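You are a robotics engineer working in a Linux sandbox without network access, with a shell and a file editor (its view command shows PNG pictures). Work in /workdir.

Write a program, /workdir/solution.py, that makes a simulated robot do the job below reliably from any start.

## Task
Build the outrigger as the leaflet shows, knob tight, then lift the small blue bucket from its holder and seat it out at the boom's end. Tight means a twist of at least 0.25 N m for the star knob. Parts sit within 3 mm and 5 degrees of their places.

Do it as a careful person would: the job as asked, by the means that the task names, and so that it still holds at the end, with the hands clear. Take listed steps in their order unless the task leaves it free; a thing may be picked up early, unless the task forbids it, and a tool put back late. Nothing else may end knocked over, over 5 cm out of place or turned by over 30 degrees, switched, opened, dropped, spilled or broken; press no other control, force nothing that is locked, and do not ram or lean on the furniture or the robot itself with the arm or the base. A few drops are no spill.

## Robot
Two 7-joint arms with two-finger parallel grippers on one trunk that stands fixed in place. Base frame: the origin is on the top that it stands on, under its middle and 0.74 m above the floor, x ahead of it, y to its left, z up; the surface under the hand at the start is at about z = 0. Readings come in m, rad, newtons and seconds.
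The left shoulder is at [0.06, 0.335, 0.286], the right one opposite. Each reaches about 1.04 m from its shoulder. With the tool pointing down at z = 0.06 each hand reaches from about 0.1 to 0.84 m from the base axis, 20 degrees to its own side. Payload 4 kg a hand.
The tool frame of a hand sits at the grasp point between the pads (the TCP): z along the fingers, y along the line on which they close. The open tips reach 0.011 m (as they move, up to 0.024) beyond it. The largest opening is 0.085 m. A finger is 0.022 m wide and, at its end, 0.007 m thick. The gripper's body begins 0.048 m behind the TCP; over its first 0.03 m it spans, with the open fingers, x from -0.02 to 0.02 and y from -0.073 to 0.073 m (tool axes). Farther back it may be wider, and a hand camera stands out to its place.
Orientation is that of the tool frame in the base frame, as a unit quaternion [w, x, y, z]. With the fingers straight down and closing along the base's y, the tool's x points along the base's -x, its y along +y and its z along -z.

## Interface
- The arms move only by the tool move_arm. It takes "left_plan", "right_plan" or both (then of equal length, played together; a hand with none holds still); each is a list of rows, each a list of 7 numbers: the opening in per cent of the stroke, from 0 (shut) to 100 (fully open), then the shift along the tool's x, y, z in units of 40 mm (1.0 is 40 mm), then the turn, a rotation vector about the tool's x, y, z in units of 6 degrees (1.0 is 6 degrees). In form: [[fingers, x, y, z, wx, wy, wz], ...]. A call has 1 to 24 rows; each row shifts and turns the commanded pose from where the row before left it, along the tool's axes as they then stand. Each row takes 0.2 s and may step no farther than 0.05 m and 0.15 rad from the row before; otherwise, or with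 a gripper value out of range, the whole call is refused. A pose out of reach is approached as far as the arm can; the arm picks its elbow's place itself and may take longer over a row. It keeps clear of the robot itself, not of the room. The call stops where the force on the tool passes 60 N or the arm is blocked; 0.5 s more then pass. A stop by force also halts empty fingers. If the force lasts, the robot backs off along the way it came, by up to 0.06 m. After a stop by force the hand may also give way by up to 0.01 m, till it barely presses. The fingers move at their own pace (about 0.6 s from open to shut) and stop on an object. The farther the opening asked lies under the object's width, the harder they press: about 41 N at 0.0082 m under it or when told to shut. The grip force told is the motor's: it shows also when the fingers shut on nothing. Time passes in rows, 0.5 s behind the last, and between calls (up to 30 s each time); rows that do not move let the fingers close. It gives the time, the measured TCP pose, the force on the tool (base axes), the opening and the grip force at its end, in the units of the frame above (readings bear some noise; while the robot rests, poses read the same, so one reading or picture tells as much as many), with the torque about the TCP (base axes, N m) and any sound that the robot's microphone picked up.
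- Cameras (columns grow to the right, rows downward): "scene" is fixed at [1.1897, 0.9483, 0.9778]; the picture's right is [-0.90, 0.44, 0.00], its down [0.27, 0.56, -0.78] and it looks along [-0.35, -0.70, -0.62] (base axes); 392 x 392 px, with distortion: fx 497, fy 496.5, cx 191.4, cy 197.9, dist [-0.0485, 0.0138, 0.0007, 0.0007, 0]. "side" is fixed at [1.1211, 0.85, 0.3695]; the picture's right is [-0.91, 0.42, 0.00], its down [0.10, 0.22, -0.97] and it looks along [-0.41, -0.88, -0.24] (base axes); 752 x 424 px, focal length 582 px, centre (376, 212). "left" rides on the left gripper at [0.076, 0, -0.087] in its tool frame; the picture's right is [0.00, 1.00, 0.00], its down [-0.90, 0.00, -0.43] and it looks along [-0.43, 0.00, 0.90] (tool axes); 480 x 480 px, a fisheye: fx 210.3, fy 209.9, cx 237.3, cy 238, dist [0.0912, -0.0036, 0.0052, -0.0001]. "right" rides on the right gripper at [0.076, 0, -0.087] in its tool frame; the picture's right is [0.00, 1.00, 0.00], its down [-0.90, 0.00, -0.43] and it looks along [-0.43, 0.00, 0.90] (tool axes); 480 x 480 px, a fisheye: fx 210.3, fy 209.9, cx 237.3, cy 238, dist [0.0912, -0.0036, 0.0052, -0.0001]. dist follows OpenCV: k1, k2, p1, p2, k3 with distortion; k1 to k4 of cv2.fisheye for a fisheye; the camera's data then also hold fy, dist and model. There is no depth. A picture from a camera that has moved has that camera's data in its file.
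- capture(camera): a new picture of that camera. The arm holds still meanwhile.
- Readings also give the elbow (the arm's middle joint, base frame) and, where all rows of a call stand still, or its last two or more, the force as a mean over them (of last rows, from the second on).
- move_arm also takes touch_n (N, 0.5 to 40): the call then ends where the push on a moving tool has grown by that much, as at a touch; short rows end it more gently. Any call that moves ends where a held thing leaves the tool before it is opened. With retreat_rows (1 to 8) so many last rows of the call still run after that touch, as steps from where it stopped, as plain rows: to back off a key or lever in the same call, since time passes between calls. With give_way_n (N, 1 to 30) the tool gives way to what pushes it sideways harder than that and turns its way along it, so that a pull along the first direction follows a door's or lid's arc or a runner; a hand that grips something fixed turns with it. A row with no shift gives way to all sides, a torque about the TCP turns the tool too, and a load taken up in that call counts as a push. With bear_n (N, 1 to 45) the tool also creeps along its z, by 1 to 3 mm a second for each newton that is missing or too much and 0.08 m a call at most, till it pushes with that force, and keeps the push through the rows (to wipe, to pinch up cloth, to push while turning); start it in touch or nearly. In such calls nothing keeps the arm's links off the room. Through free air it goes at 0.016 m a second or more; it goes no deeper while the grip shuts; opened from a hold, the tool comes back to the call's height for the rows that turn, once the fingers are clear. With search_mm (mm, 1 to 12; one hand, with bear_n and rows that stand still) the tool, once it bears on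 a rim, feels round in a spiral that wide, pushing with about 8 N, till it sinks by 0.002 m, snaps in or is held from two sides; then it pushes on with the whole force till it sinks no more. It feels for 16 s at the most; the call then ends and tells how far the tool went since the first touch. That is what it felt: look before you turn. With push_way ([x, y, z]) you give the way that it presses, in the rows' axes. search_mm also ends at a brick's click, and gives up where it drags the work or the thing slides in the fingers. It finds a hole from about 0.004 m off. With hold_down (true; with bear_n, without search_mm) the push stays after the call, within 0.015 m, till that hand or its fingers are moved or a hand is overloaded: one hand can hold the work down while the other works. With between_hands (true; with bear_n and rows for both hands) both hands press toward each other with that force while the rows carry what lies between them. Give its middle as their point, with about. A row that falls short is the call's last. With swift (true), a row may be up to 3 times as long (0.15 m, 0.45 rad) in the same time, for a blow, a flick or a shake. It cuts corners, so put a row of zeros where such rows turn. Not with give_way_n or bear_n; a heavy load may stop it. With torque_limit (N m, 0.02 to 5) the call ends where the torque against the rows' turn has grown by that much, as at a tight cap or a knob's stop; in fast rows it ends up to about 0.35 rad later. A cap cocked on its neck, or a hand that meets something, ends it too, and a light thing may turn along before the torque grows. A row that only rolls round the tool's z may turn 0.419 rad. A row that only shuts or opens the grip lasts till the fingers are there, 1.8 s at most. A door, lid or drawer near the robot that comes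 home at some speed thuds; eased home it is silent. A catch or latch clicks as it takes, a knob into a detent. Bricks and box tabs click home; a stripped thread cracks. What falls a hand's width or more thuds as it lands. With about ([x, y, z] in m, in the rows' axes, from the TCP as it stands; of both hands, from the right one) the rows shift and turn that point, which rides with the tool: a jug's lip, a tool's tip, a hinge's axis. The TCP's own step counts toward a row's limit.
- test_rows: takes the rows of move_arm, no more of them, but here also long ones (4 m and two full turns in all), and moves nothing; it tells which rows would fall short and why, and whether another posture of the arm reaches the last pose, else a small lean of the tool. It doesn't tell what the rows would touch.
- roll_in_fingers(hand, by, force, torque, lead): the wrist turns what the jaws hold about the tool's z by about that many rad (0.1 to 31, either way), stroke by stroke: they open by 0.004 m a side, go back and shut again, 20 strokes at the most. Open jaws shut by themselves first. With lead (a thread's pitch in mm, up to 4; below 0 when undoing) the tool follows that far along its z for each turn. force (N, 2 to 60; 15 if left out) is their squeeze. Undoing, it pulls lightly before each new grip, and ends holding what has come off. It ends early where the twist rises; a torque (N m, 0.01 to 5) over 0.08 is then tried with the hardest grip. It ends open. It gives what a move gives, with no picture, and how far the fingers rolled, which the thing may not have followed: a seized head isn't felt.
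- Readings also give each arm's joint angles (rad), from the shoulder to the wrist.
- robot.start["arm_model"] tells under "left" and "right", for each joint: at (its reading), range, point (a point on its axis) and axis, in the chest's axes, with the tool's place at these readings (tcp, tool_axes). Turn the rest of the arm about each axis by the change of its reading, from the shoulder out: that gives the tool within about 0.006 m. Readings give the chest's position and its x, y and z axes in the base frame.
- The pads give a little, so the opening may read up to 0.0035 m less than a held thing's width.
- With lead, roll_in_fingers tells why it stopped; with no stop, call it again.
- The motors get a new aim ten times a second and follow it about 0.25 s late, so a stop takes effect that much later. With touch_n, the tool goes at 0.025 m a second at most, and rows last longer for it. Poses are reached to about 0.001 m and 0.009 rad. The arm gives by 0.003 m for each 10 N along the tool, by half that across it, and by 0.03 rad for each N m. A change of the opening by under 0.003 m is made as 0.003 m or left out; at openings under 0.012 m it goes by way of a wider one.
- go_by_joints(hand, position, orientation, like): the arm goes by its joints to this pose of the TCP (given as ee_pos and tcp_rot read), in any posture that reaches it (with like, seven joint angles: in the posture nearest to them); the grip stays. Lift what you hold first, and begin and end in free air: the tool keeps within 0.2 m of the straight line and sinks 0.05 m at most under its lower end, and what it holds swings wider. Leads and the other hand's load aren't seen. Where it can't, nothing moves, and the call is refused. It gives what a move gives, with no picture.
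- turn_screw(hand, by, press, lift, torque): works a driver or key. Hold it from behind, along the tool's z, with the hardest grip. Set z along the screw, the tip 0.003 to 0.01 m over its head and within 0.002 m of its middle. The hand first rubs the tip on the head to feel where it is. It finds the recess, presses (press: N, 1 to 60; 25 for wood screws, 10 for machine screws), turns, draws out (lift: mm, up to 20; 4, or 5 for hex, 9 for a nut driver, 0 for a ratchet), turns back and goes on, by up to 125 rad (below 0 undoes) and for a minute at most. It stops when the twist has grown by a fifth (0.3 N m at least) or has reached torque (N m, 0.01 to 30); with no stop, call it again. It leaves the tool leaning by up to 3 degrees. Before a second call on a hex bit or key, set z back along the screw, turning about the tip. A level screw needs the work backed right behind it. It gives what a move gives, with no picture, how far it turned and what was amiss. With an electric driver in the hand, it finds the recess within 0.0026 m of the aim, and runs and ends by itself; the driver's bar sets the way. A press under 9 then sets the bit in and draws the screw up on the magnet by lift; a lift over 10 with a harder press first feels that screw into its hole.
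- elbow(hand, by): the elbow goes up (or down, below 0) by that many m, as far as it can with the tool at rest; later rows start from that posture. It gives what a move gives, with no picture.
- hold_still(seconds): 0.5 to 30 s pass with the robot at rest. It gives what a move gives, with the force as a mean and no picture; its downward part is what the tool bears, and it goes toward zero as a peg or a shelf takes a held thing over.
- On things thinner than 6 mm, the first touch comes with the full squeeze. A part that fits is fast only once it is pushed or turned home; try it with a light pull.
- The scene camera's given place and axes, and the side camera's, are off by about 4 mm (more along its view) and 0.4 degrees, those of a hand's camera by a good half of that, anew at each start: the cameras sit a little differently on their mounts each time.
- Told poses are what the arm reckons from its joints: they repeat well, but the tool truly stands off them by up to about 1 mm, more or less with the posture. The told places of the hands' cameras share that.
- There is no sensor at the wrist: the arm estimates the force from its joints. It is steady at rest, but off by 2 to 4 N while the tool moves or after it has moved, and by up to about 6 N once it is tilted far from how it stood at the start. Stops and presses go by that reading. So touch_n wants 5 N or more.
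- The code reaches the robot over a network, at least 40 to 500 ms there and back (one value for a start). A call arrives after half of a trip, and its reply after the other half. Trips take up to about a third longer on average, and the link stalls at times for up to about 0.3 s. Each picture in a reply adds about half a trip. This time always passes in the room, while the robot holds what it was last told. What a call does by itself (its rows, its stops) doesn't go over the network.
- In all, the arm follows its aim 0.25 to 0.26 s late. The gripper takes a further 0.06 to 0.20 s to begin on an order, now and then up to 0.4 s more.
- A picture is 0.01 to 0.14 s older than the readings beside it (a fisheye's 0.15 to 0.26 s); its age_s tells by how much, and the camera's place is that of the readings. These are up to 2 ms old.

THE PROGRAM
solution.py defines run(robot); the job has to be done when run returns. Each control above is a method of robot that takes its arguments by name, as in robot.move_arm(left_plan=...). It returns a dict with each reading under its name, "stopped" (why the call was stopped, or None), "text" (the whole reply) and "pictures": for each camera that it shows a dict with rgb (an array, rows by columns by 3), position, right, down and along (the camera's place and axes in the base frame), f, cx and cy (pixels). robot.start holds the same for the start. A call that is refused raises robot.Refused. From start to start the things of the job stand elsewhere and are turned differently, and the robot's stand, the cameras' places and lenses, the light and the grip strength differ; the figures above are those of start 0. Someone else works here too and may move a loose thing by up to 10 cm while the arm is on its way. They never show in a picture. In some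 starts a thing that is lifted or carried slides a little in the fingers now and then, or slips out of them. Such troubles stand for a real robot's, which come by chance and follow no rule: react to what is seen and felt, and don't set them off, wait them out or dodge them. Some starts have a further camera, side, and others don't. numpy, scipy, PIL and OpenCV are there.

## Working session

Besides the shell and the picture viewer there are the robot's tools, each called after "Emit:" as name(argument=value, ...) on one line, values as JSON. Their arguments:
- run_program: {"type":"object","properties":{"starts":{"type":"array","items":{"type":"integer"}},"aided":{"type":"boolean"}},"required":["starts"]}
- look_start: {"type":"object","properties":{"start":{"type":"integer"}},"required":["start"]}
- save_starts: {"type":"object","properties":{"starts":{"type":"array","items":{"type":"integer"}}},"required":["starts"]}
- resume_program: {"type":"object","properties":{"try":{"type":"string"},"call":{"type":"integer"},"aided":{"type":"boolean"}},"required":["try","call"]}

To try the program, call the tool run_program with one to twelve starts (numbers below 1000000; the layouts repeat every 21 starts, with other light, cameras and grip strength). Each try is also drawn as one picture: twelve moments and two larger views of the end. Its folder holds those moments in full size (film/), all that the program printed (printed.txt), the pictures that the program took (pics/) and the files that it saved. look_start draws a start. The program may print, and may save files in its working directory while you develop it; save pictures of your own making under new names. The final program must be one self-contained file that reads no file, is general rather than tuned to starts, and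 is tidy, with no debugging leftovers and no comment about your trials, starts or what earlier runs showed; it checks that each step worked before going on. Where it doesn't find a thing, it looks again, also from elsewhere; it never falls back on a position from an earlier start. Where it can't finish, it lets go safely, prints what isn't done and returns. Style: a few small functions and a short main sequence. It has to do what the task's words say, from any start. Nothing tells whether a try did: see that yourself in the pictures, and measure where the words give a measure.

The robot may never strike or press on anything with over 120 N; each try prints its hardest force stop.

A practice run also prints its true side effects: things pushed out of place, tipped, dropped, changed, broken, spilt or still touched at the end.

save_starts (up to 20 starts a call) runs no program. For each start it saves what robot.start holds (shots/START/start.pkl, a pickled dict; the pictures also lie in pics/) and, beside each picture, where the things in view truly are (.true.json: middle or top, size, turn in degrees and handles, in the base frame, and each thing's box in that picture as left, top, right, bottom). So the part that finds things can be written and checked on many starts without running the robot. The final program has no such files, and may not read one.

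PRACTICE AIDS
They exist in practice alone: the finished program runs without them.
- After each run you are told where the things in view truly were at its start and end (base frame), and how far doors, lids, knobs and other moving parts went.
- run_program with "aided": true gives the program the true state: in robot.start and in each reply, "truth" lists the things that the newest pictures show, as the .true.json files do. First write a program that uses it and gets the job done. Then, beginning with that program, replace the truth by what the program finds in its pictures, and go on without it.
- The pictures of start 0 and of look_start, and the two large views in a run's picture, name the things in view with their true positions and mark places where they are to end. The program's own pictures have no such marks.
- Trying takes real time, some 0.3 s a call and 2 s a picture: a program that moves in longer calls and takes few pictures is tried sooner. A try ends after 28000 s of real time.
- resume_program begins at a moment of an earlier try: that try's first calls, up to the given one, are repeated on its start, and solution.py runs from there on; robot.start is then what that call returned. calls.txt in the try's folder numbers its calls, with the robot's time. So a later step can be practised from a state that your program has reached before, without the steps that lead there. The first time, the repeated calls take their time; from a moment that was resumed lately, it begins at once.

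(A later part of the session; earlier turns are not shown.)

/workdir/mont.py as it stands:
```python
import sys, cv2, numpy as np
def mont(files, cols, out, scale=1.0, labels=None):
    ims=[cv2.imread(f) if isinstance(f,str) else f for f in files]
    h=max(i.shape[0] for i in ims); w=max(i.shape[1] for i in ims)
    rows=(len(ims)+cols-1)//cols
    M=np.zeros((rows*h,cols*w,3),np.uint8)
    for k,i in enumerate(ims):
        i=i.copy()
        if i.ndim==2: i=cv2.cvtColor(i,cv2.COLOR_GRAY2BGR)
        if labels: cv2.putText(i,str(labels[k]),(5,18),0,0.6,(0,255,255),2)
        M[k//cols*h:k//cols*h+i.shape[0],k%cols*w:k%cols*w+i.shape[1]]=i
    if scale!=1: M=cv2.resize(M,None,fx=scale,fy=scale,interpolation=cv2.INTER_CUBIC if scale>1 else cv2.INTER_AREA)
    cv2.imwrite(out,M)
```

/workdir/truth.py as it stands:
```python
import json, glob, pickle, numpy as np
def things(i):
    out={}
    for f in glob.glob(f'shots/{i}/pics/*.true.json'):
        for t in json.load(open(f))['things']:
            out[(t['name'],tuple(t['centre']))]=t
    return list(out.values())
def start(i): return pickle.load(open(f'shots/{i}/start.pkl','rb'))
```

```bash
cd /workdir; python3 -c "
from truth import *
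for i in list(range(19,24)):
    s=start(i)
    print('---',i, 'L',s['left_ee_pos'],'R',s['right_ee_pos'],'scene',s['pictures']['scene']['position'], list(s['pictures']))
    T=sorted(things(i),key=lambda t:t['name'])
    print('  '+'; '.join('%s %s %s'%(t['name'].replace('small ','').replace('guide ','').replace('outrigger ',''),t['centre'][:2],t.get('yaw',t.get('now'))) for t in T))
for i in range(40):
    s=start(i)
    print(i,list(s['pictures']), [ (t['centre'],t['tilt']) for t in things(i) if t['name']=='guide sleeve' and abs(t['centre'][2]-0.029)>0.001], len([t for t in things(i) if t['name']=='guide sleeve']), s['arm_model']['left']['point'][1], s['arm_model']['right']['point'][1], s['chest position'])
names=set()
for i in range(40):
    for t in things(i): names.add(t['name'])
print(names)
"
```

```text
--- 19 L [0.4407, 0.3183, 0.3005] R [0.4444, -0.1192, 0.335] scene [0.1967 0.8295 0.7322] ['scene', 'right', 'left', 'side']
  boom [0.518, 0.106] 136.0; carrier cross [0.222, 0.166] -112.0; sleeve [0.367, 0.061] -124.0; sleeve [0.325, 0.373] 145.0; sleeve [0.362, 0.318] 171.0; sleeve [0.098, 0.235] 136.0; leaflet [0.221, -0.192] 142.0; peg strip [0.297, 0.311] 135.0; riser block [0.574, -0.051] 133.0; bucket [0.576, -0.348] 115.0; bucket handle [0.626, -0.325] -25.0; bucket holder [0.576, -0.348] 115.0; star knob [0.72, -0.065] 164.0
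--- 20 L [0.4967, 0.22, 0.2881] R [0.502, -0.2076, 0.2798] scene [1.0316 0.3099 0.8868] ['scene', 'right', 'left', 'side']
  boom [0.81, -0.165] 96.0; calculator [0.31, 0.35] 104.0; carrier cross [0.485, 0.165] -91.0; sleeve [0.543, -0.076] 45.0; sleeve [0.699, 0.277] 85.0; sleeve [0.612, 0.078] 139.0; sleeve [0.714, 0.108] 136.0; leaflet [0.328, -0.224] 77.0; peg strip [0.78, 0.16] 90.0; riser block [0.584, -0.025] 2.0; bucket [0.613, -0.504] 115.0; bucket handle [0.662, -0.48] -25.0; bucket holder [0.613, -0.504] 115.0; star knob [0.738, -0.131] 98.0
--- 21 L [0.439, 0.1362, 0.2933] R [0.4204, -0.1847, 0.3694] scene [ 1.13   -0.6287  0.9378] ['scene', 'right', 'left', 'side']
  boom [0.755, -0.159] 93.0; calculator [0.31, 0.35] 104.0; carrier cross [0.529, 0.314] -159.0; sleeve [0.854, -0.022] -43.0; sleeve [0.843, 0.149] -10.0; sleeve [0.691, 0.119] -63.0; sleeve [0.708, 0.253] -96.0; leaflet [0.356, -0.217] 99.0; peg strip [0.78, 0.16] 90.0; riser block [0.528, -0.121] 89.0; bucket [0.596, -0.473] 93.0; bucket handle [0.65, -0.47] -25.0; star knob [0.773, -0.427] -78.0
--- 22 L [0.357, 0.1187, 0.3654] R [0.4346, -0.1499, 0.3227] scene [0.4016 0.6642 0.9313] ['scene', 'right', 'left', 'side']
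  boom [0.661, 0.068] 133.0; carrier cross [0.284, 0.168] -170.0; sleeve [0.415, -0.09] -68.0; sleeve [0.49, -0.075] 132.0; sleeve [0.106, 0.236] -6.0; sleeve [0.532, 0.261] 147.0; leaflet [0.295, -0.201] 136.0; peg strip [0.368, 0.311] 135.0; riser block [0.632, -0.06] 128.0; bucket [0.652, -0.339] 98.0; bucket handle [0.705, -0.331] -25.0; bucket holder [0.652, -0.339] 98.0; star knob [0.821, -0.14] -116.0
--- 23 L [0.3778, 0.2622, 0.3619] R [0.4467, -0.1093, 0.3123] scene [0.4807 0.7515 0.7854] ['scene', 'right', 'left', 'side']
  boom [0.632, 0.121] 134.0; carrier cross [0.173, 0.174] 124.0; sleeve [0.307, 0.373] -77.0; sleeve [0.467, 0.251] -11.0; sleeve [0.424, 0.05] -127.0; sleeve [0.27, 0.085] -41.0; leaflet [0.331, -0.302] 120.0; peg strip [0.344, 0.336] 125.0; riser block [0.527, 0.1] 137.0; bucket [0.734, -0.201] 132.0; bucket handle [0.774, -0.165] -25.0; bucket holder [0.734, -0.201] 132.0; star knob [0.833, -0.105] -83.0
0 ['scene', 'right', 'left', 'side'] [] 4 [0.06, 0.3354, 0.0] [0.0581, -0.335, 0.0] [-0.0002, 0.0001, 0.2858]
1 ['scene', 'right', 'left', 'side'] [([0.49, -0.075, 0.041], 0)] 4 [0.0577, 0.3348, 0.0] [0.0589, -0.3353, 0.0] [0.0, 0.0001, 0.2859]
2 ['scene', 'right', 'left', 'side'] [([0.307, 0.373, 0.039], 0)] 4 [0.0623, 0.3348, 0.0] [0.0613, -0.3352, 0.0] [0.0001, -0.0001, 0.2857]
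3 ['scene', 'right', 'left', 'side'] [([0.763, 0.174, 0.039], 0)] 4 [0.0612, 0.3352, 0.0] [0.0649, -0.3279, 0.0] [-0.0001, -0.0001, 0.2857]
4 ['scene', 'right', 'left', 'side'] [] 4 [0.0626, 0.3347, 0.0] [0.0621, -0.335, 0.0] [-0.0, -0.0001, 0.2857]
5 ['scene', 'right', 'left', 'side'] [] 4 [0.0634, 0.3341, 0.0] [0.0605, -0.3354, 0.0] [-0.0001, 0.0001, 0.2859]
6 ['scene', 'right', 'left', 'side'] [([0.676, -0.262, 0.008], 90), ([0.762, 0.26, 0.039], 0)] 4 [0.0607, 0.3353, 0.0] [0.0567, -0.3343, 0.0] [-0.0, -0.0001, 0.2859]
7 ['scene', 'right', 'left', 'side'] [] 4 [0.0621, 0.335, 0.0] [0.0568, -0.3343, 0.0] [0.0, -0.0, 0.2858]
8 ['scene', 'right', 'left', 'side'] [([0.292, -0.641, 0.041], 0)] 4 [0.0634, 0.3341, 0.0] [0.0557, -0.3332, 0.0] [-0.0, -0.0002, 0.2859]
9 ['scene', 'right', 'left', 'side'] [([0.464, -0.014, 0.041], 0)] 4 [0.0568, 0.3343, 0.0] [0.0597, -0.3354, 0.0] [-0.0, -0.0001, 0.2859]
10 ['scene', 'right', 'left', 'side'] [] 4 [0.0639, 0.3337, 0.0] [0.0572, -0.3346, 0.0] [-0.0002, 0.0, 0.2857]
11 ['scene', 'right', 'left', 'side'] [] 4 [0.0598, 0.3354, 0.0] [0.0584, -0.3351, 0.0] [-0.0, 0.0001, 0.2858]
12 ['scene', 'right', 'left', 'side'] [] 4 [0.0584, 0.3351, 0.0] [0.06, -0.3354, 0.0] [0.0, 0.0, 0.2858]
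13 ['scene', 'right', 'left', 'side'] [] 4 [0.0619, 0.335, 0.0] [0.0574, -0.3347, 0.0] [-0.0, 0.0, 0.2859]
14 ['scene', 'right', 'left', 'side'] [] 4 [0.0565, 0.3341, 0.0] [0.0599, -0.3354, 0.0] [0.0001, -0.0001, 0.2859]
15 ['scene', 'right', 'left', 'side'] [] 4 [0.0617, 0.3351, 0.0] [0.065, -0.3279, 0.0] [0.0001, 0.0, 0.2858]
16 ['scene', 'right', 'left', 'side'] [([0.551, -0.075, 0.041], 0)] 4 [0.0592, 0.3353, 0.0] [0.0601, -0.3354, 0.0] [-0.0001, -0.0, 0.2856]
17 ['scene', 'right', 'left', 'side'] [] 4 [0.0622, 0.3349, 0.0] [0.0565, -0.3341, 0.0] [0.0, -0.0, 0.2858]
18 ['scene', 'right', 'left', 'side'] [([0.597, -0.207, 0.041], 0)] 4 [0.0604, 0.3354, 0.0] [0.0651, -0.3282, 0.0] [0.0, -0.0001, 0.2857]
19 ['scene', 'right', 'left', 'side'] [] 4 [0.0557, 0.3267, 0.0] [0.0606, -0.3353, 0.0] [-0.0, -0.0001, 0.2857]
20 ['scene', 'right', 'left', 'side'] [] 4 [0.0579, 0.3349, 0.0] [0.0583, -0.3351, 0.0] [0.0002, -0.0001, 0.2857]
21 ['scene', 'right', 'left', 'side'] [] 4 [0.0606, 0.3353, 0.0] [0.0587, -0.3352, 0.0] [-0.0, -0.0, 0.2859]
22 ['scene', 'right', 'left', 'side'] [([0.49, -0.075, 0.041], 0)] 4 [0.0613, 0.3352, 0.0] [0.0599, -0.3354, 0.0] [-0.0001, -0.0002, 0.2859]
23 ['scene', 'right', 'left', 'side'] [([0.307, 0.373, 0.039], 0)] 4 [0.0644, 0.327, 0.0] [0.0608, -0.3353, 0.0] [-0.0001, -0.0001, 0.2856]
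24 ['scene', 'right', 'left', 'side'] [([0.763, 0.174, 0.039], 0)] 4 [0.0613, 0.3352, 0.0] [0.0575, -0.3347, 0.0] [-0.0, -0.0, 0.286]
25 ['scene', 'right', 'left', 'side'] [] 4 [0.064, 0.3264, 0.0] [0.0613, -0.3352, 0.0] [-0.0002, 0.0, 0.2857]
26 ['scene', 'right', 'left', 'side'] [] 4 [0.0621, 0.3349, 0.0] [0.0607, -0.3353, 0.0] [-0.0001, -0.0, 0.2858]
27 ['scene', 'right', 'left', 'side'] [([0.676, -0.262, 0.008], 90), ([0.762, 0.26, 0.039], 0)] 4 [0.0613, 0.3352, 0.0] [0.0575, -0.3347, 0.0] [0.0001, 0.0001, 0.2858]
28 ['scene', 'right', 'left', 'side'] [] 4 [0.0621, 0.335, 0.0] [0.0649, -0.3279, 0.0] [0.0, -0.0001, 0.2857]
29 ['scene', 'right', 'left', 'side'] [([0.292, -0.641, 0.041], 0)] 4 [0.0638, 0.3338, 0.0] [0.0559, -0.3335, 0.0] [0.0001, -0.0, 0.286]
30 ['scene', 'right', 'left', 'side'] [([0.464, -0.014, 0.041], 0)] 4 [0.0617, 0.3351, 0.0] [0.0616, -0.3351, 0.0] [0.0002, -0.0001, 0.2858]
31 ['scene', 'right', 'left', 'side'] [] 4 [0.0644, 0.3332, 0.0] [0.0594, -0.3353, 0.0] [0.0, 0.0, 0.2859]
32 ['scene', 'right', 'left', 'side'] [] 4 [0.0572, 0.3346, 0.0] [0.0588, -0.3352, 0.0] [0.0, -0.0001, 0.2857]
33 ['scene', 'right', 'left', 'side'] [] 4 [0.0639, 0.3263, 0.0] [0.0601, -0.3354, 0.0] [0.0, 0.0001, 0.2857]
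34 ['scene', 'right', 'left', 'side'] [] 4 [0.0596, 0.3354, 0.0] [0.0587, -0.3352, 0.0] [-0.0, 0.0, 0.2857]
35 ['scene', 'right', 'left', 'side'] [] 4 [0.0572, 0.3346, 0.0] [0.061, -0.3353, 0.0] [0.0, 0.0002, 0.2858]
36 ['scene', 'right', 'left', 'side'] [] 4 [0.0626, 0.3347, 0.0] [0.0629, -0.3345, 0.0] [0.0, 0.0001, 0.2859]
37 ['scene', 'right', 'left', 'side'] [([0.551, -0.075, 0.041], 0)] 4 [0.0574, 0.3347, 0.0] [0.0594, -0.3353, 0.0] [0.0, 0.0001, 0.2857]
38 ['scene', 'right', 'left', 'side'] [] 4 [0.0614, 0.3352, 0.0] [0.0645, -0.3271, 0.0] [0.0001, 0.0001, 0.2859]
39 ['scene', 'right', 'left', 'side'] [([0.597, -0.207, 0.041], 0)] 4 [0.0617, 0.3351, 0.0] [0.0562, -0.3338, 0.0] [-0.0, 0.0, 0.2857]
{'small bucket holder', 'outrigger leaflet', 'small bucket handle', 'riser block', 'boom', 'peg strip', 'small bucket', 'guide sleeve', 'star knob', 'calculator', 'carrier cross'}
```

Emit:
look_start(start=10)

```text
t: 0.0
left_ee_pos: [0.456, -0.061, 0.3779]
left_tcp_rot: [0.0, 0.0, 1.0, 0.0]
left_force: [0.0, 0.0, 0.0]
left_moment: [0.0, 0.0, 0.0]
left_gripper_width: 0.0851
left_grip_force: 0.0
left_joint angles: [0.801, 0.63, 0.065, 0.744, -0.038, 1.77, 2.384]
left_elbow: [0.2359, 0.155, 0.6259]
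right_ee_pos: [0.4234, -0.6483, 0.2752]
right_tcp_rot: [0.0, 0.0, 1.0, 0.0]
right_force: [0.0, 0.0, 0.0]
right_moment: [0.0, 0.0, 0.0]
right_gripper_width: 0.0851
right_grip_force: 0.1
right_joint angles: [-0.557, 0.443, 0.257, 1.4, -0.113, 1.312, -2.323]
right_elbow: [0.2111, -0.431, 0.6652]
chest position: [-0.0002, 0.0, 0.2857]
chest axes: [[1.0, -0.0002, 0.0], [0.0002, 1.0, 0.0], [0.0, 0.0, 1.0]]
pictures: runs/003_start10/pics/000_scene.png, runs/003_start10/pics/000_right.png, runs/003_start10/pics/000_left.png, runs/003_start10/pics/000_side.png
```

```bash
cd /workdir; python3 -c "
from mont import *
mont(['runs/003_start10/pics/000_%s.png'%c for c in ['scene','side','left','right']],2,'v/a.png',scale=1.3)
mont([f'shots/{i}/pics/000_{c}.png' for i in (8,10,15,6,5,19) for c in ('left','right')],4,'v/b.png',labels=[f'{i}{c}' for i in (8,10,15,6,5,19) for c in 'LR'])
"
```

```text
(no output)
```

View /workdir/v/a.png

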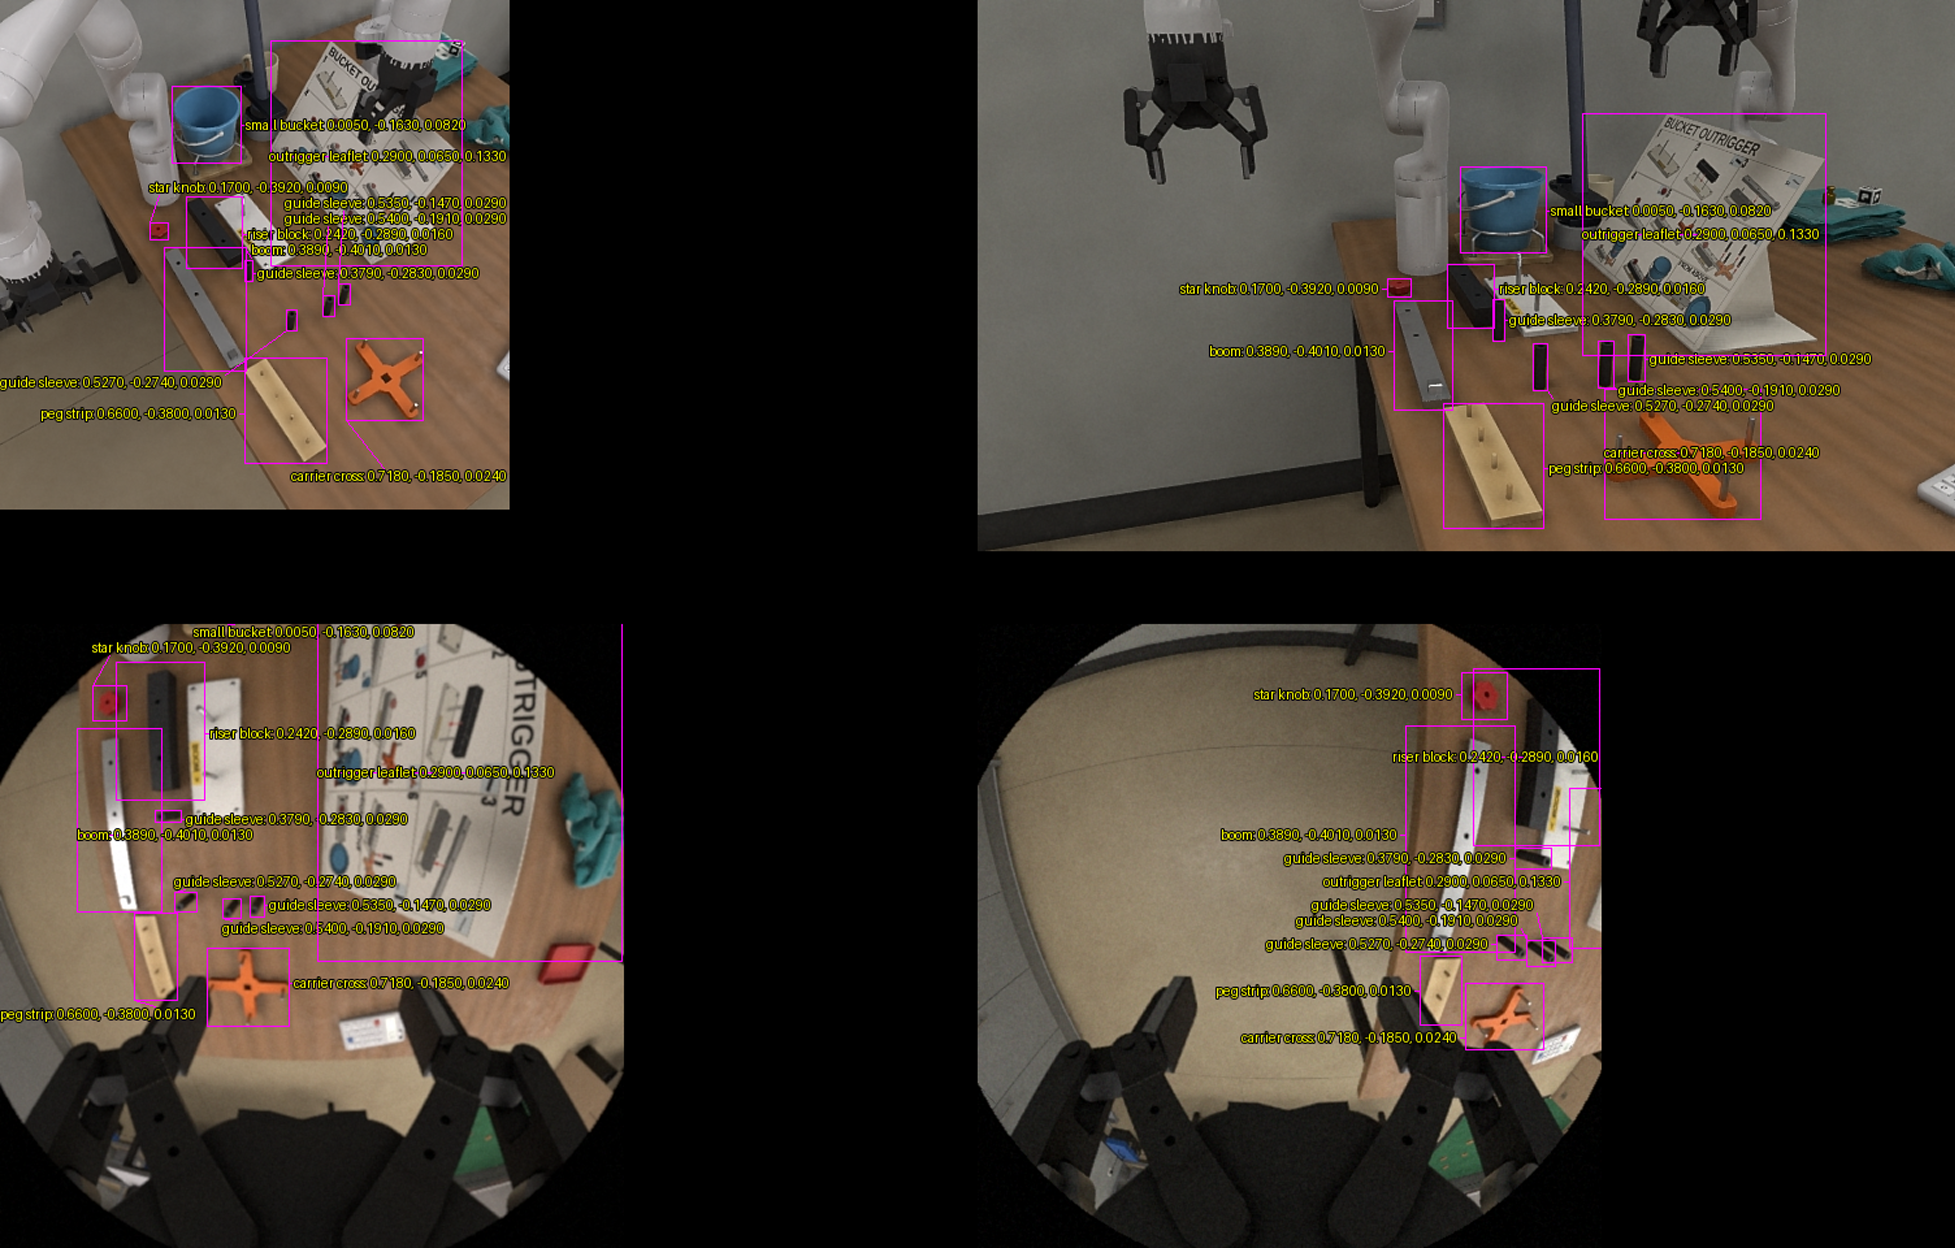

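View /workdir/v/b.png

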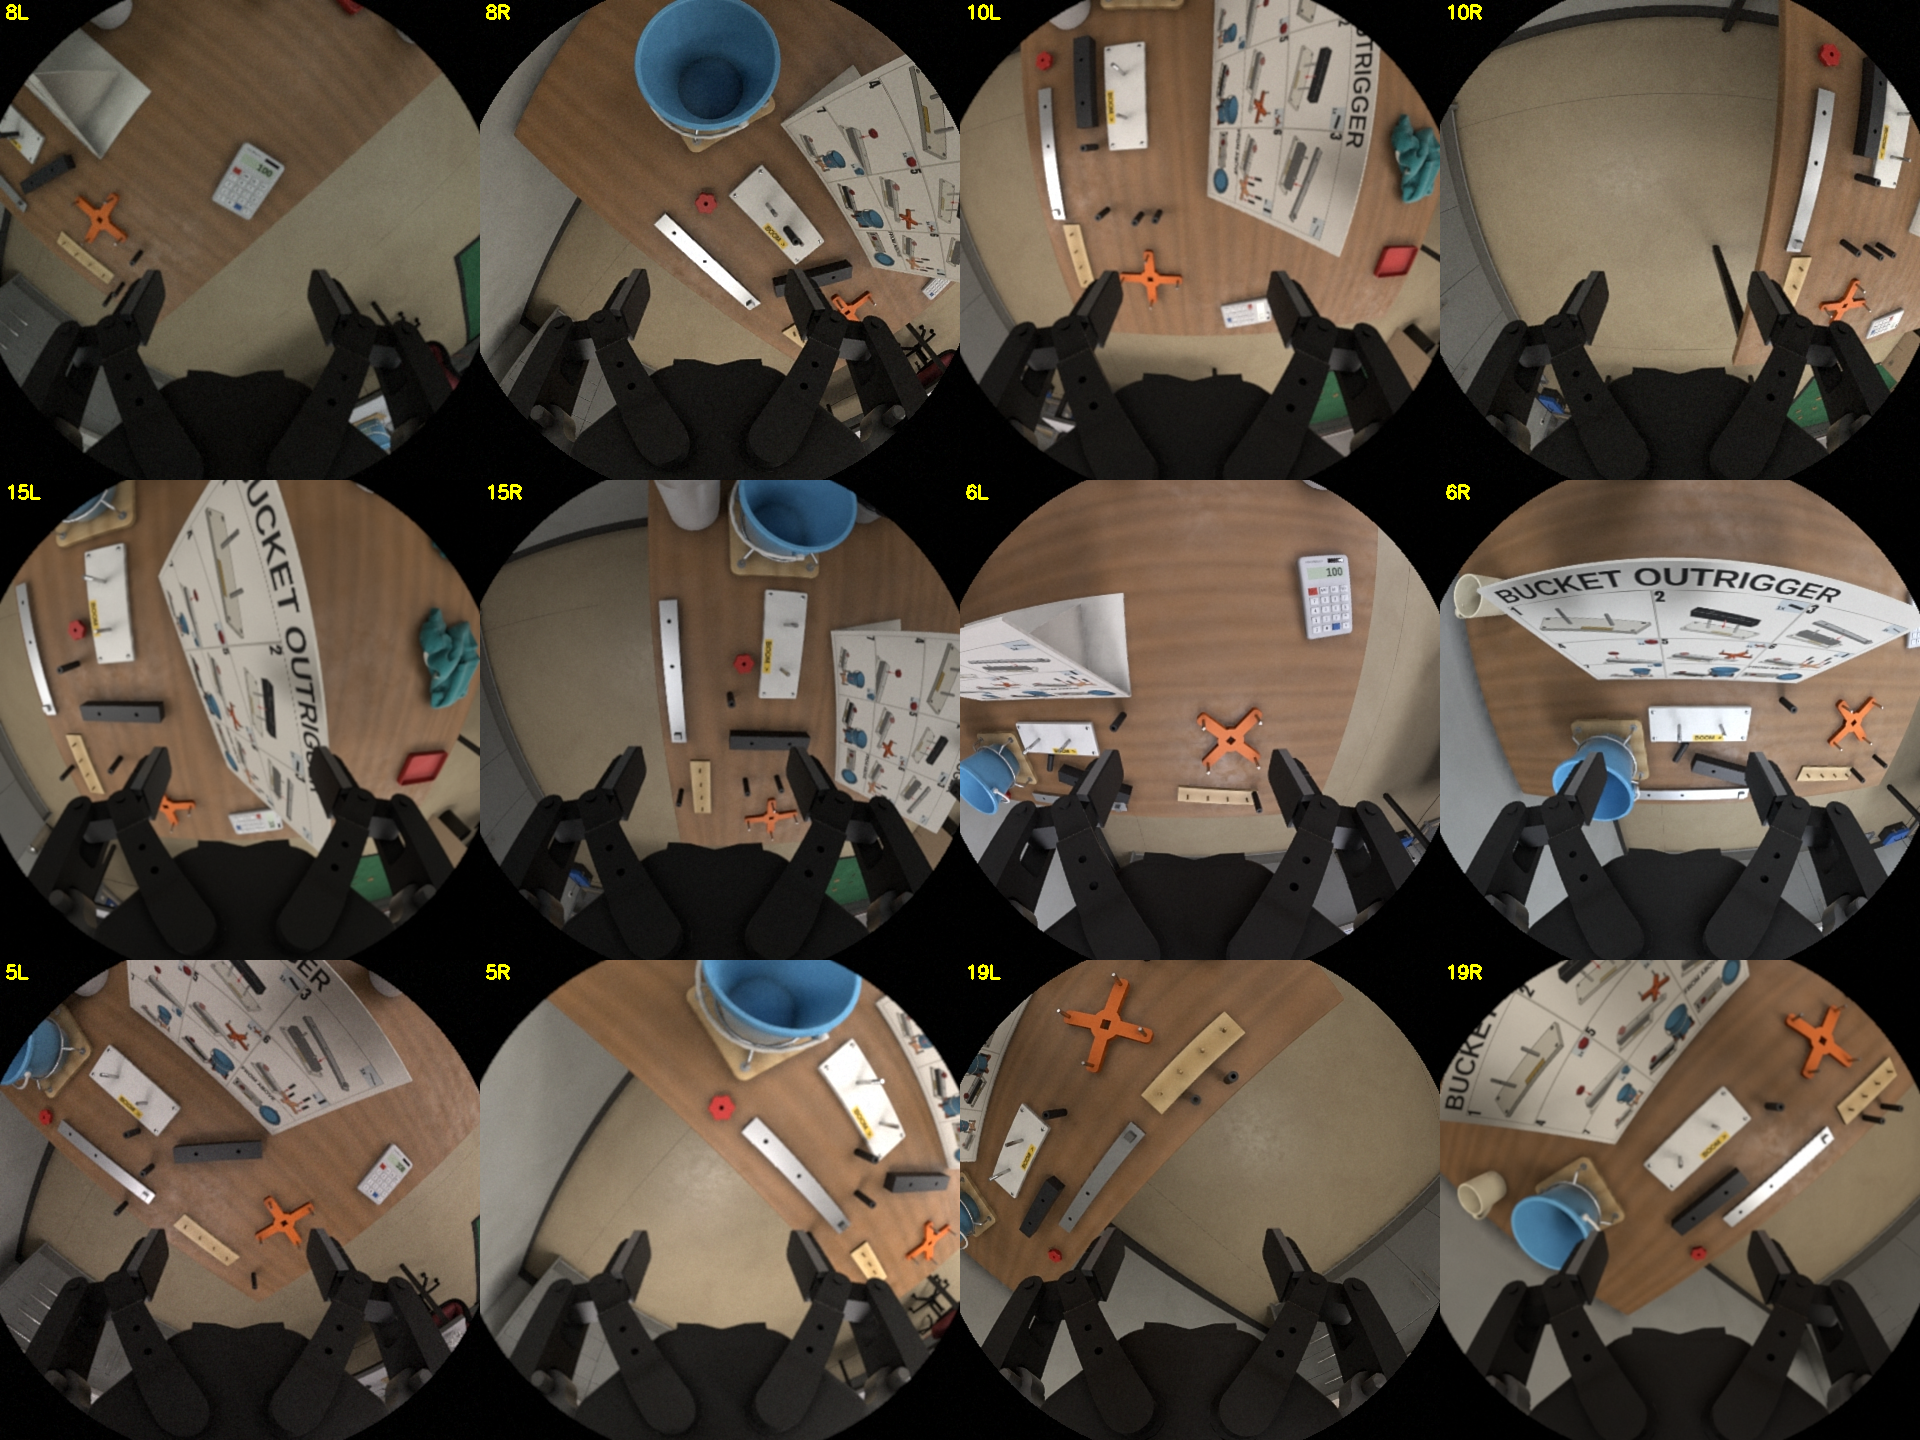

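```bash
cd /workdir; cat > solution.py <<'EOF'
import numpy as np, pickle, os, sys, time
from scipy.spatial.transform import Rotation as Rot

def pose(r, hand):
    q = r[hand + '_tcp_rot']
    return np.array(r[hand + '_ee_pos'], float), Rot.from_quat([q[1], q[2], q[3], q[0]]).as_matrix()

def down(yaw, pitch=0):
    return Rot.from_euler('z', yaw, degrees=True).as_matrix() @ np.diag([-1., 1, -1]) @ Rot.from_euler('y', pitch, degrees=True).as_matrix()

class Arm:
    def __init__(s, robot, hand):
        s.robot, s.hand, s.r, s.g = robot, hand, robot.start, 100
    def go(s, p, R, step=0.04, **kw):
        p0, R0 = pose(s.r, s.hand)
        p = np.array(p, float)
        w = Rot.from_matrix(R0.T @ R).as_rotvec()
        n = int(max(1, np.ceil(np.linalg.norm(p - p0) / step), np.ceil(np.linalg.norm(w) / 0.14)))
        rows = []
        for k in range(n):
            Rk = R0 @ Rot.from_rotvec(w * k / n).as_matrix()
            rows.append([s.g, *map(float, Rk.T @ (p - p0) / n / 0.04), *map(float, np.degrees(w / n) / 6)])
        for k in range(0, n, 24):
            t = time.time()
            s.r = s.robot.move_arm(**{s.hand + '_plan': rows[k:k + 24]}, **kw)
        p1, R1 = pose(s.r, s.hand)
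        print('go', p, 'err mm', np.round((p1 - p) * 1000, 1), 'deg', np.round(np.degrees(Rot.from_matrix(R1 @ R.T).as_rotvec()), 2), s.r['stopped'], list(s.r['pictures']), s.r[s.hand + '_joint angles'], 'wall', round(time.time() - t, 2))
    def cap(s):
        t = time.time()
        r = s.robot.capture(camera=s.hand)
        print('cap', list(r['pictures']), r['t'], 'wall', round(time.time() - t, 2))
        return r

def run(robot):
    print(os.getcwd(), sys.version, os.listdir('.'), os.path.exists('/workdir/mont.py'), os.cpu_count())
    print([m for m in dir(robot) if not m.startswith('_')])
    print(robot.start.get('truth'))
    a = Arm(robot, 'right')
    print(robot.test_rows(right_plan=[[100, -5, 0, 0, 0, 0, 0], [100, 0, 0, 0, 0, 0, 15], [100, 0, 0, 0, 0, 0, 15], [100, 0, 0, 0, 0, 0, 15]]))
    a.go([0.6, -0.2, 0.3], down(0))
    print(a.r['text']); print(a.r.keys())
    print(a.cap()['text'])
    a.go([0.6, -0.2, 0.25], down(95))
    a.cap()
    a.go([0.6, -0.2, 0.25], down(189))
    a.cap()
    for y in (-0.32, -0.2, -0.08):
        a.go([0.47 - (y + 0.2) * 0.158, y, 0.21], down(189, -20)); a.cap()
        a.go([0.51 - (y + 0.2) * 0.158, y, 0.12], down(189, -15)); a.cap()
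EOF
```

```text
(no output)
```

Emit:
run_program(starts=[0], aided=true)

```text
start 0: the program crashed; ended at 2 s after 3 calls; force stops 0; side effects: none; picture: runs/004_start0/film.png
truly, at the start (base frame, m): riser block middle [0.528, -0.121, 0.016], turned 89.0 degrees; boom middle [0.755, -0.159, 0.013], turned 93.0 degrees; carrier cross middle [0.529, 0.314, 0.024], turned -159.0 degrees; small bucket middle [0.596, -0.473, 0.082], turned 93.0 degrees; guide sleeve middle [0.854, -0.022, 0.029], turned -43.0 degrees; guide sleeve middle [0.843, 0.149, 0.029], turned -10.0 degrees; guide sleeve middle [0.691, 0.119, 0.029], turned -63.0 degrees; guide sleeve middle [0.708, 0.253, 0.029], turned -96.0 degrees; star knob middle [0.773, -0.427, 0.009], turned -78.0 degrees; outrigger leaflet middle [0.356, -0.217, 0.133], turned 99.0 degrees; small bucket handle middle [0.65, -0.47, 0.109], turned to -25.0 degrees (shut -25.0, open 205.0); small bucket holder middle [0.596, -0.473, 0.03], turned 93.0 degrees; calculator middle [0.31, 0.35, 0.01], turned 104.0 degrees
truly, at the end (base frame, m): riser block middle [0.528, -0.121, 0.016], turned 89.0 degrees; boom middle [0.755, -0.159, 0.013], turned 93.0 degrees; carrier cross middle [0.529, 0.314, 0.024], turned -159.0 degrees; small bucket middle [0.596, -0.473, 0.082], turned 93.0 degrees; guide sleeve middle [0.854, -0.022, 0.029], turned -43.0 degrees; guide sleeve middle [0.843, 0.149, 0.029], turned -10.0 degrees; guide sleeve middle [0.691, 0.119, 0.029], turned -63.0 degrees; guide sleeve middle [0.708, 0.253, 0.029], turned -96.0 degrees; star knob middle [0.773, -0.427, 0.009], turned -78.0 degrees; outrigger leaflet middle [0.356, -0.217, 0.133], turned 99.0 degrees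; small bucket handle middle [0.65, -0.47, 0.109], turned to -25.0 degrees (shut -25.0, open 205.0); small bucket holder middle [0.596, -0.473, 0.03], turned 93.0 degrees; calculator middle [0.31, 0.35, 0.01], turned 104.0 degrees
truly, parts that move: small bucket handle turns from -25 (shut) to 205 (open) degrees: -25 at the start, -25 to -25 on the way, -25 at the end
name': 'outrigger leaflet', 'centre': [0.356, -0.217, 0.133], 'size': [0.42, 0.193, 0.265], 'yaw': 99.0, 'tilt': 0, 'foot_top_z': [0.0, 0.265]}, {'name': 'small bucket handle', 'centre': [0.65, -0.47, 0.109], 'handles': [[0.682, -0.469, 0.094]], 'moves': 'turns', 'axis': [0.04, -1.0, 0.0], 'pivot': [0.596, -0.473, 0.134], 'now': -25.0, 'shut_open': [-25.0, 205.0]}, {'name': 'small bucket holder', 'centre': [0.596, -0.473, 0.03], 'size': [0.17, 0.17, 0.059], 'yaw': 93.0, 'tilt': 0, 'foot_top_z': [0.0, 0.059]}, {'name': 'calculator', 'centre': [0.31, 0.35, 0.01], 'size': [0.1, 0.145, 0.02], 'yaw': 104.0, 'tilt': 0, 'foot_top_z': [0.0, 0.02]}], 'pictures': {}}
go [ 0.6 -0.2  0.3] err mm [ 0.   0.4 -0.9] deg [0.11 0.23 0.11] None [] [-0.143, 0.763, -0.915, 1.0, 0.576, 1.609, 2.555] wall 0.97
t: 1.4
left_ee_pos: [0.4242, 0.1785, 0.3708]
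left_tcp_rot: [0.0, -0.001, 1.0, 0.001]
left_force: [0.4, -0.2, 0.5]
left_moment: [0.0, 0.06, 0.06]
left_gripper_width: 0.0853
left_grip_force: 0.2
left_joint angles: [0.009, 0.229, -0.499, 1.422, 0.11, 1.518, 2.637]
left_elbow: [0.152, 0.335, 0.6961]
right_ee_pos: [0.6, -0.1996, 0.2991]
right_tcp_rot: [-0.002, -0.001, 1.0, 0.001]
right_force: [1.6, 0.3, 1.3]
right_moment: [0.07, 0.57, 0.04]
right_gripper_width: 0.0853
right_grip_force: 0.1
right_joint angles: [-0.143, 0.763, -0.915, 1.0, 0.576, 1.609, 2.555]
right_elbow: [0.3429, -0.379, 0.594]
right joints allow a turn about the tool's z of: [6.109, -0.698]
chest position: [-0.0002, 0.0001, 0.2858]
chest axes: [[1.0, 0.0, 0.0], [0.0, 1.0, 0.0], [0.0, 0.0, 1.0]]
dict_keys(['stopped', 'text', 't', 'left_ee_pos', 'left_tcp_rot', 'left_force', 'left_moment', 'left_gripper_width', 'left_grip_force', 'left_joint angles', 'left_elbow', 'right_ee_pos', 'right_tcp_rot', 'right_force', 'right_moment', 'right_gripper_width', 'right_grip_force', 'right_joint angles', 'right_elbow', "right joints allow a turn about the tool's z of", 'chest position', 'chest axes', 'truth', 'pictures'])
Traceback (most recent call last):
  File "solution.py", line 42, in run
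    print(a.cap()['text'])
          ~~~~~^^
  File "solution.py", line 31, in cap
    print('cap', list(r['pictures']), r['t'], 'wall', round(time.time() - t, 2))
                                      ~^^^^^
KeyError: 't'
```

```bash
cd /workdir; ls -R runs/004_start0; cut -c1-1500 runs/004_start0/printed.txt | head -8; cat runs/004_start0/calls.txt | cut -c1-300; sed -i "s/list(r\['pictures'\]), r\['t'\], /list(r['pictures']), list(r), /" solution.py; sed -i "s/print(robot.test_rows(\(.*\)))$/print(robot.test_rows(\1)['text'])/; /print(robot.start.get/d" solution.py; grep test_rows solution.py
```

```text
runs/004_start0:
calls.txt
film
film.png
pics
printed.txt
solution.py

runs/004_start0/film:
00_0s.png
01_0s.png
02_0s.png
03_0s.png
04_0s.png
05_0s.png
06_2s.png
07_2s.png
08_2s.png
09_2s.png
10_2s.png
11_2s.png

runs/004_start0/pics:
000_left.json
000_left.png
000_right.json
000_right.png
000_scene.json
000_scene.png
000_side.json
000_side.png
003_right.json
003_right.png
/workdir/runs/004_start0 3.13.15 (main, Aug  5 2026, 12:25:43) [GCC 15.3.0] ['.link', 'solution.py', 'printed.txt', 'pics'] True 2
['Refused', 'start']
[{'name': 'riser block', 'centre': [0.528, -0.121, 0.016], 'size': [0.19, 0.036, 0.032], 'yaw': 89.0, 'tilt': 0, 'foot_top_z': [0.0, 0.032]}, {'name': 'boom', 'centre': [0.755, -0.159, 0.013], 'size': [0.31, 0.034, 0.025], 'yaw': 93.0, 'tilt': 0, 'foot_top_z': [0.0, 0.025]}, {'name': 'carrier cross', 'centre': [0.529, 0.314, 0.024], 'size': [0.17, 0.17, 0.048], 'yaw': -159.0, 'tilt': 0, 'foot_top_z': [0.0, 0.048]}, {'name': 'small bucket', 'centre': [0.596, -0.473, 0.082], 'size': [0.162, 0.159, 0.136], 'yaw': 93.0, 'tilt': 0, 'foot_top_z': [0.014, 0.15]}, {'name': 'guide sleeve', 'centre': [0.854, -0.022, 0.029], 'size': [0.016, 0.015, 0.058], 'yaw':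 -43.0, 'tilt': 0, 'foot_top_z': [0.0, 0.058]}, {'name': 'guide sleeve', 'centre': [0.843, 0.149, 0.029], 'size': [0.016, 0.015, 0.058], 'yaw': -10.0, 'tilt': 0, 'foot_top_z': [0.0, 0.058]}, {'name': 'guide sleeve', 'centre': [0.691, 0.119, 0.029], 'size': [0.016, 0.015, 0.058], 'yaw': -63.0, 'tilt': 0, 'foot_top_z': [0.0, 0.058]}, {'name': 'guide sleeve', 'centre': [0.708, 0.253, 0.029], 'size': [0.016, 0.015, 0.058], 'yaw': -96.0, 'tilt': 0, 'foot_top_z': [0.0, 0.058]}, {'name': 'star knob', 'centre': [0.773, -0.427, 0.009], 'size': [0.04, 0.04, 0.018], 'yaw': -78.0, 'tilt': 0, 'foot_top_z': [0.0, 0.018]}, {'name': 'outrigger leaflet', 'centre': [0.356, -0.217, 0.133], 'size': [0.42, 0.193, 0.265], 'yaw': 99.0, 'tilt': 0, 'foot_top_z': [0.0, 0.265]}, {'name': 'small bucket handle', 'centre': [0.65, -0.47, 0.109], 'handles': [[0
{'stopped': None, 'text': 'every row is in reach', 'every row is in reach': '', 'truth': [{'name': 'riser block', 'centre': [0.528, -0.121, 0.016], 'size': [0.19, 0.036, 0.032], 'yaw': 89.0, 'tilt': 0, 'foot_top_z': [0.0, 0.032]}, {'name': 'boom', 'centre': [0.755, -0.159, 0.013], 'size': [0.31, 0.034, 0.025], 'yaw': 93.0, 'tilt': 0, 'foot_top_z': [0.0, 0.025]}, {'name': 'carrier cross', 'centre': [0.529, 0.314, 0.024], 'size': [0.17, 0.17, 0.048], 'yaw': -159.0, 'tilt': 0, 'foot_top_z': [0.0, 0.048]}, {'name': 'small bucket', 'centre': [0.596, -0.473, 0.082], 'size': [0.162, 0.159, 0.136], 'yaw': 93.0, 'tilt': 0, 'foot_top_z': [0.014, 0.15]}, {'name': 'guide sleeve', 'centre': [0.854, -0.022, 0.029], 'size': [0.016, 0.015, 0.058], 'yaw': -43.0, 'tilt': 0, 'foot_top_z': [0.0, 0.058]}, {'name': 'guide sleeve', 'centre': [0.843, 0.149, 0.029], 'size': [0.016, 0.015, 0.058], 'yaw': -10.0, 'tilt': 0, 'foot_top_z': [0.0, 0.058]}, {'name': 'guide sleeve',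 'centre': [0.691, 0.119, 0.029], 'size': [0.016, 0.015, 0.058], 'yaw': -63.0, 'tilt': 0, 'foot_top_z': [0.0, 0.058]}, {'name': 'guide sleeve', 'centre': [0.708, 0.253, 0.029], 'size': [0.016, 0.015, 0.058], 'yaw': -96.0, 'tilt': 0, 'foot_top_z': [0.0, 0.058]}, {'name': 'star knob', 'centre': [0.773, -0.427, 0.009], 'size': [0.04, 0.04, 0.018], 'yaw': -78.0, 'tilt': 0, 'foot_top_z': [0.0, 0.018]}, {'name': 'outrigger leaflet', 'centre': [0.356, -0.217, 0.133], 'size': [0.42, 0.193, 0.265], 'yaw': 99.0, 'tilt': 0, 'foot_top_z': [0.0
go [ 0.6 -0.2  0.3] err mm [ 0.   0.4 -0.9] deg [0.11 0.23 0.11] None [] [-0.143, 0.763, -0.915, 1.0, 0.576, 1.609, 2.555] wall 0.97
t: 1.4
left_ee_pos: [0.4242, 0.1785, 0.3708]
left_tcp_rot: [0.0, -0.001, 1.0, 0.001]
1 0.1 s test_rows
2 1.4 s move_arm
3 1.5 s capture
    print(robot.test_rows(right_plan=[[100, -5, 0, 0, 0, 0, 0], [100, 0, 0, 0, 0, 0, 15], [100, 0, 0, 0, 0, 0, 15], [100, 0, 0, 0, 0, 0, 15]])['text'])
```

Emit:
run_program(starts=[0], aided=true)

```text
start 0: the program ran to its end; ended at 12 s after 19 calls; force stops 0; side effects: none; picture: runs/005_start0/film.png
truly, at the start (base frame, m): riser block middle [0.528, -0.121, 0.016], turned 89.0 degrees; boom middle [0.755, -0.159, 0.013], turned 93.0 degrees; carrier cross middle [0.529, 0.314, 0.024], turned -159.0 degrees; small bucket middle [0.596, -0.473, 0.082], turned 93.0 degrees; guide sleeve middle [0.854, -0.022, 0.029], turned -43.0 degrees; guide sleeve middle [0.843, 0.149, 0.029], turned -10.0 degrees; guide sleeve middle [0.691, 0.119, 0.029], turned -63.0 degrees; guide sleeve middle [0.708, 0.253, 0.029], turned -96.0 degrees; star knob middle [0.773, -0.427, 0.009], turned -78.0 degrees; outrigger leaflet middle [0.356, -0.217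, 0.133], turned 99.0 degrees; small bucket handle middle [0.65, -0.47, 0.109], turned to -25.0 degrees (shut -25.0, open 205.0); small bucket holder middle [0.596, -0.473, 0.03], turned 93.0 degrees; calculator middle [0.31, 0.35, 0.01], turned 104.0 degrees
truly, at the end (base frame, m): riser block middle [0.528, -0.121, 0.016], turned 89.0 degrees; boom middle [0.755, -0.159, 0.013], turned 93.0 degrees; carrier cross middle [0.529, 0.314, 0.024], turned -159.0 degrees; small bucket middle [0.596, -0.473, 0.082], turned 93.0 degrees; guide sleeve middle [0.854, -0.022, 0.029], turned -43.0 degrees; guide sleeve middle [0.843, 0.149, 0.029], turned -10.0 degrees; guide sleeve middle [0.691, 0.119, 0.029], turned -63.0 degrees; guide sleeve middle [0.708, 0.253, 0.029], turned -96.0 degrees; star knob middle [0.773, -0.427, 0.009], turned -78.0 degrees; outrigger leaflet middle [0.356, -0.217, 0.133], turned 99.0 degrees; small bucket handle middle [0.65, -0.47, 0.109], turned to -25.0 degrees (shut -25.0, open 205.0); small bucket holder middle [0.596, -0.473, 0.03], turned 93.0 degrees; calculator middle [0.31, 0.35, 0.01], turned 104.0 degrees
truly, parts that move: small bucket handle turns from -25 (shut) to 205 (open) degrees: -25 at the start, -25 to -25 on the way, -25 at the end
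9, 0.594]
right joints allow a turn about the tool's z of: [6.109, -0.698]
chest position: [-0.0002, 0.0001, 0.2858]
chest axes: [[1.0, 0.0, 0.0], [0.0, 1.0, 0.0], [0.0, 0.0, 1.0]]
dict_keys(['stopped', 'text', 't', 'left_ee_pos', 'left_tcp_rot', 'left_force', 'left_moment', 'left_gripper_width', 'left_grip_force', 'left_joint angles', 'left_elbow', 'right_ee_pos', 'right_tcp_rot', 'right_force', 'right_moment', 'right_gripper_width', 'right_grip_force', 'right_joint angles', 'right_elbow', "right joints allow a turn about the tool's z of", 'chest position', 'chest axes', 'truth', 'pictures'])
cap ['right'] ['stopped', 'text', 'taken', 'truth', 'pictures'] wall 1.02
taken
go [ 0.6  -0.2   0.25] err mm [-1.9  0.1 22.4] deg [  0.19  -0.49 -43.97] None [] [-0.218, 1.234, -1.951, 1.093, 1.429, 2.049, 3.056] wall 1.69
cap ['right'] ['stopped', 'text', 'taken', 'truth', 'pictures'] wall 1.1
go [ 0.6  -0.2   0.25] err mm [-2.9  0.6 22.4] deg [   0.46   -0.26 -137.56] None [] [-0.218, 1.232, -1.951, 1.096, 1.428, 2.049, 3.061] wall 0.5
cap ['right'] ['stopped', 'text', 'taken', 'truth', 'pictures'] wall 0.97
go [ 0.48896 -0.32     0.21   ] err mm [107.5 121.1  61.5] deg [ -21.75  -13.19 -135.92] None [] [-0.218, 1.234, -1.951, 1.103, 1.426, 2.047, 3.056] wall 0.53
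cap ['right'] ['stopped', 'text', 'taken', 'truth', 'pictures'] wall 0.87
go [ 0.52896 -0.32     0.12   ] err mm [ 66.1 120.4 150.3] deg [ -16.13  -10.02 -136.15] None [] [-0.222, 1.236, -1.951, 1.112, 1.422, 2.046, 3.06] wall 0.69
cap ['right'] ['stopped', 'text', 'taken', 'truth', 'pictures'] wall 0.86
go [ 0.47 -0.2   0.21] err mm [124.1   0.9  60.5] deg [ -20.99  -13.   -135.  ] None [] [-0.229, 1.239, -1.958, 1.124, 1.419, 2.04, 3.061] wall 0.71
cap ['right'] ['stopped', 'text', 'taken', 'truth', 'pictures'] wall 0.9
go [ 0.51 -0.2   0.12] err mm [ 82.8   0.5 149.2] deg [ -15.44   -9.78 -135.3 ] None [] [-0.234, 1.241, -1.958, 1.133, 1.417, 2.039, 3.065] wall 0.61
cap ['right'] ['stopped', 'text', 'taken', 'truth', 'pictures'] wall 0.78
go [ 0.45104 -0.08     0.21   ] err mm [ 139.9 -118.    58.4] deg [ -20.79  -13.14 -134.  ] None [] [-0.227, 1.251, -1.979, 1.14, 1.431, 2.053, 3.061] wall 0.67
cap ['right'] ['stopped', 'text', 'taken', 'truth', 'pictures'] wall 0.93
go [ 0.49104 -0.08     0.12   ] err mm [  98.2 -117.1  147.3] deg [ -15.02   -9.58 -134.31] None [] [-0.232, 1.255, -1.983, 1.155, 1.429, 2.046, 3.058] wall 0.52
cap ['right'] ['stopped', 'text', 'taken', 'truth', 'pictures'] wall 0.87
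```

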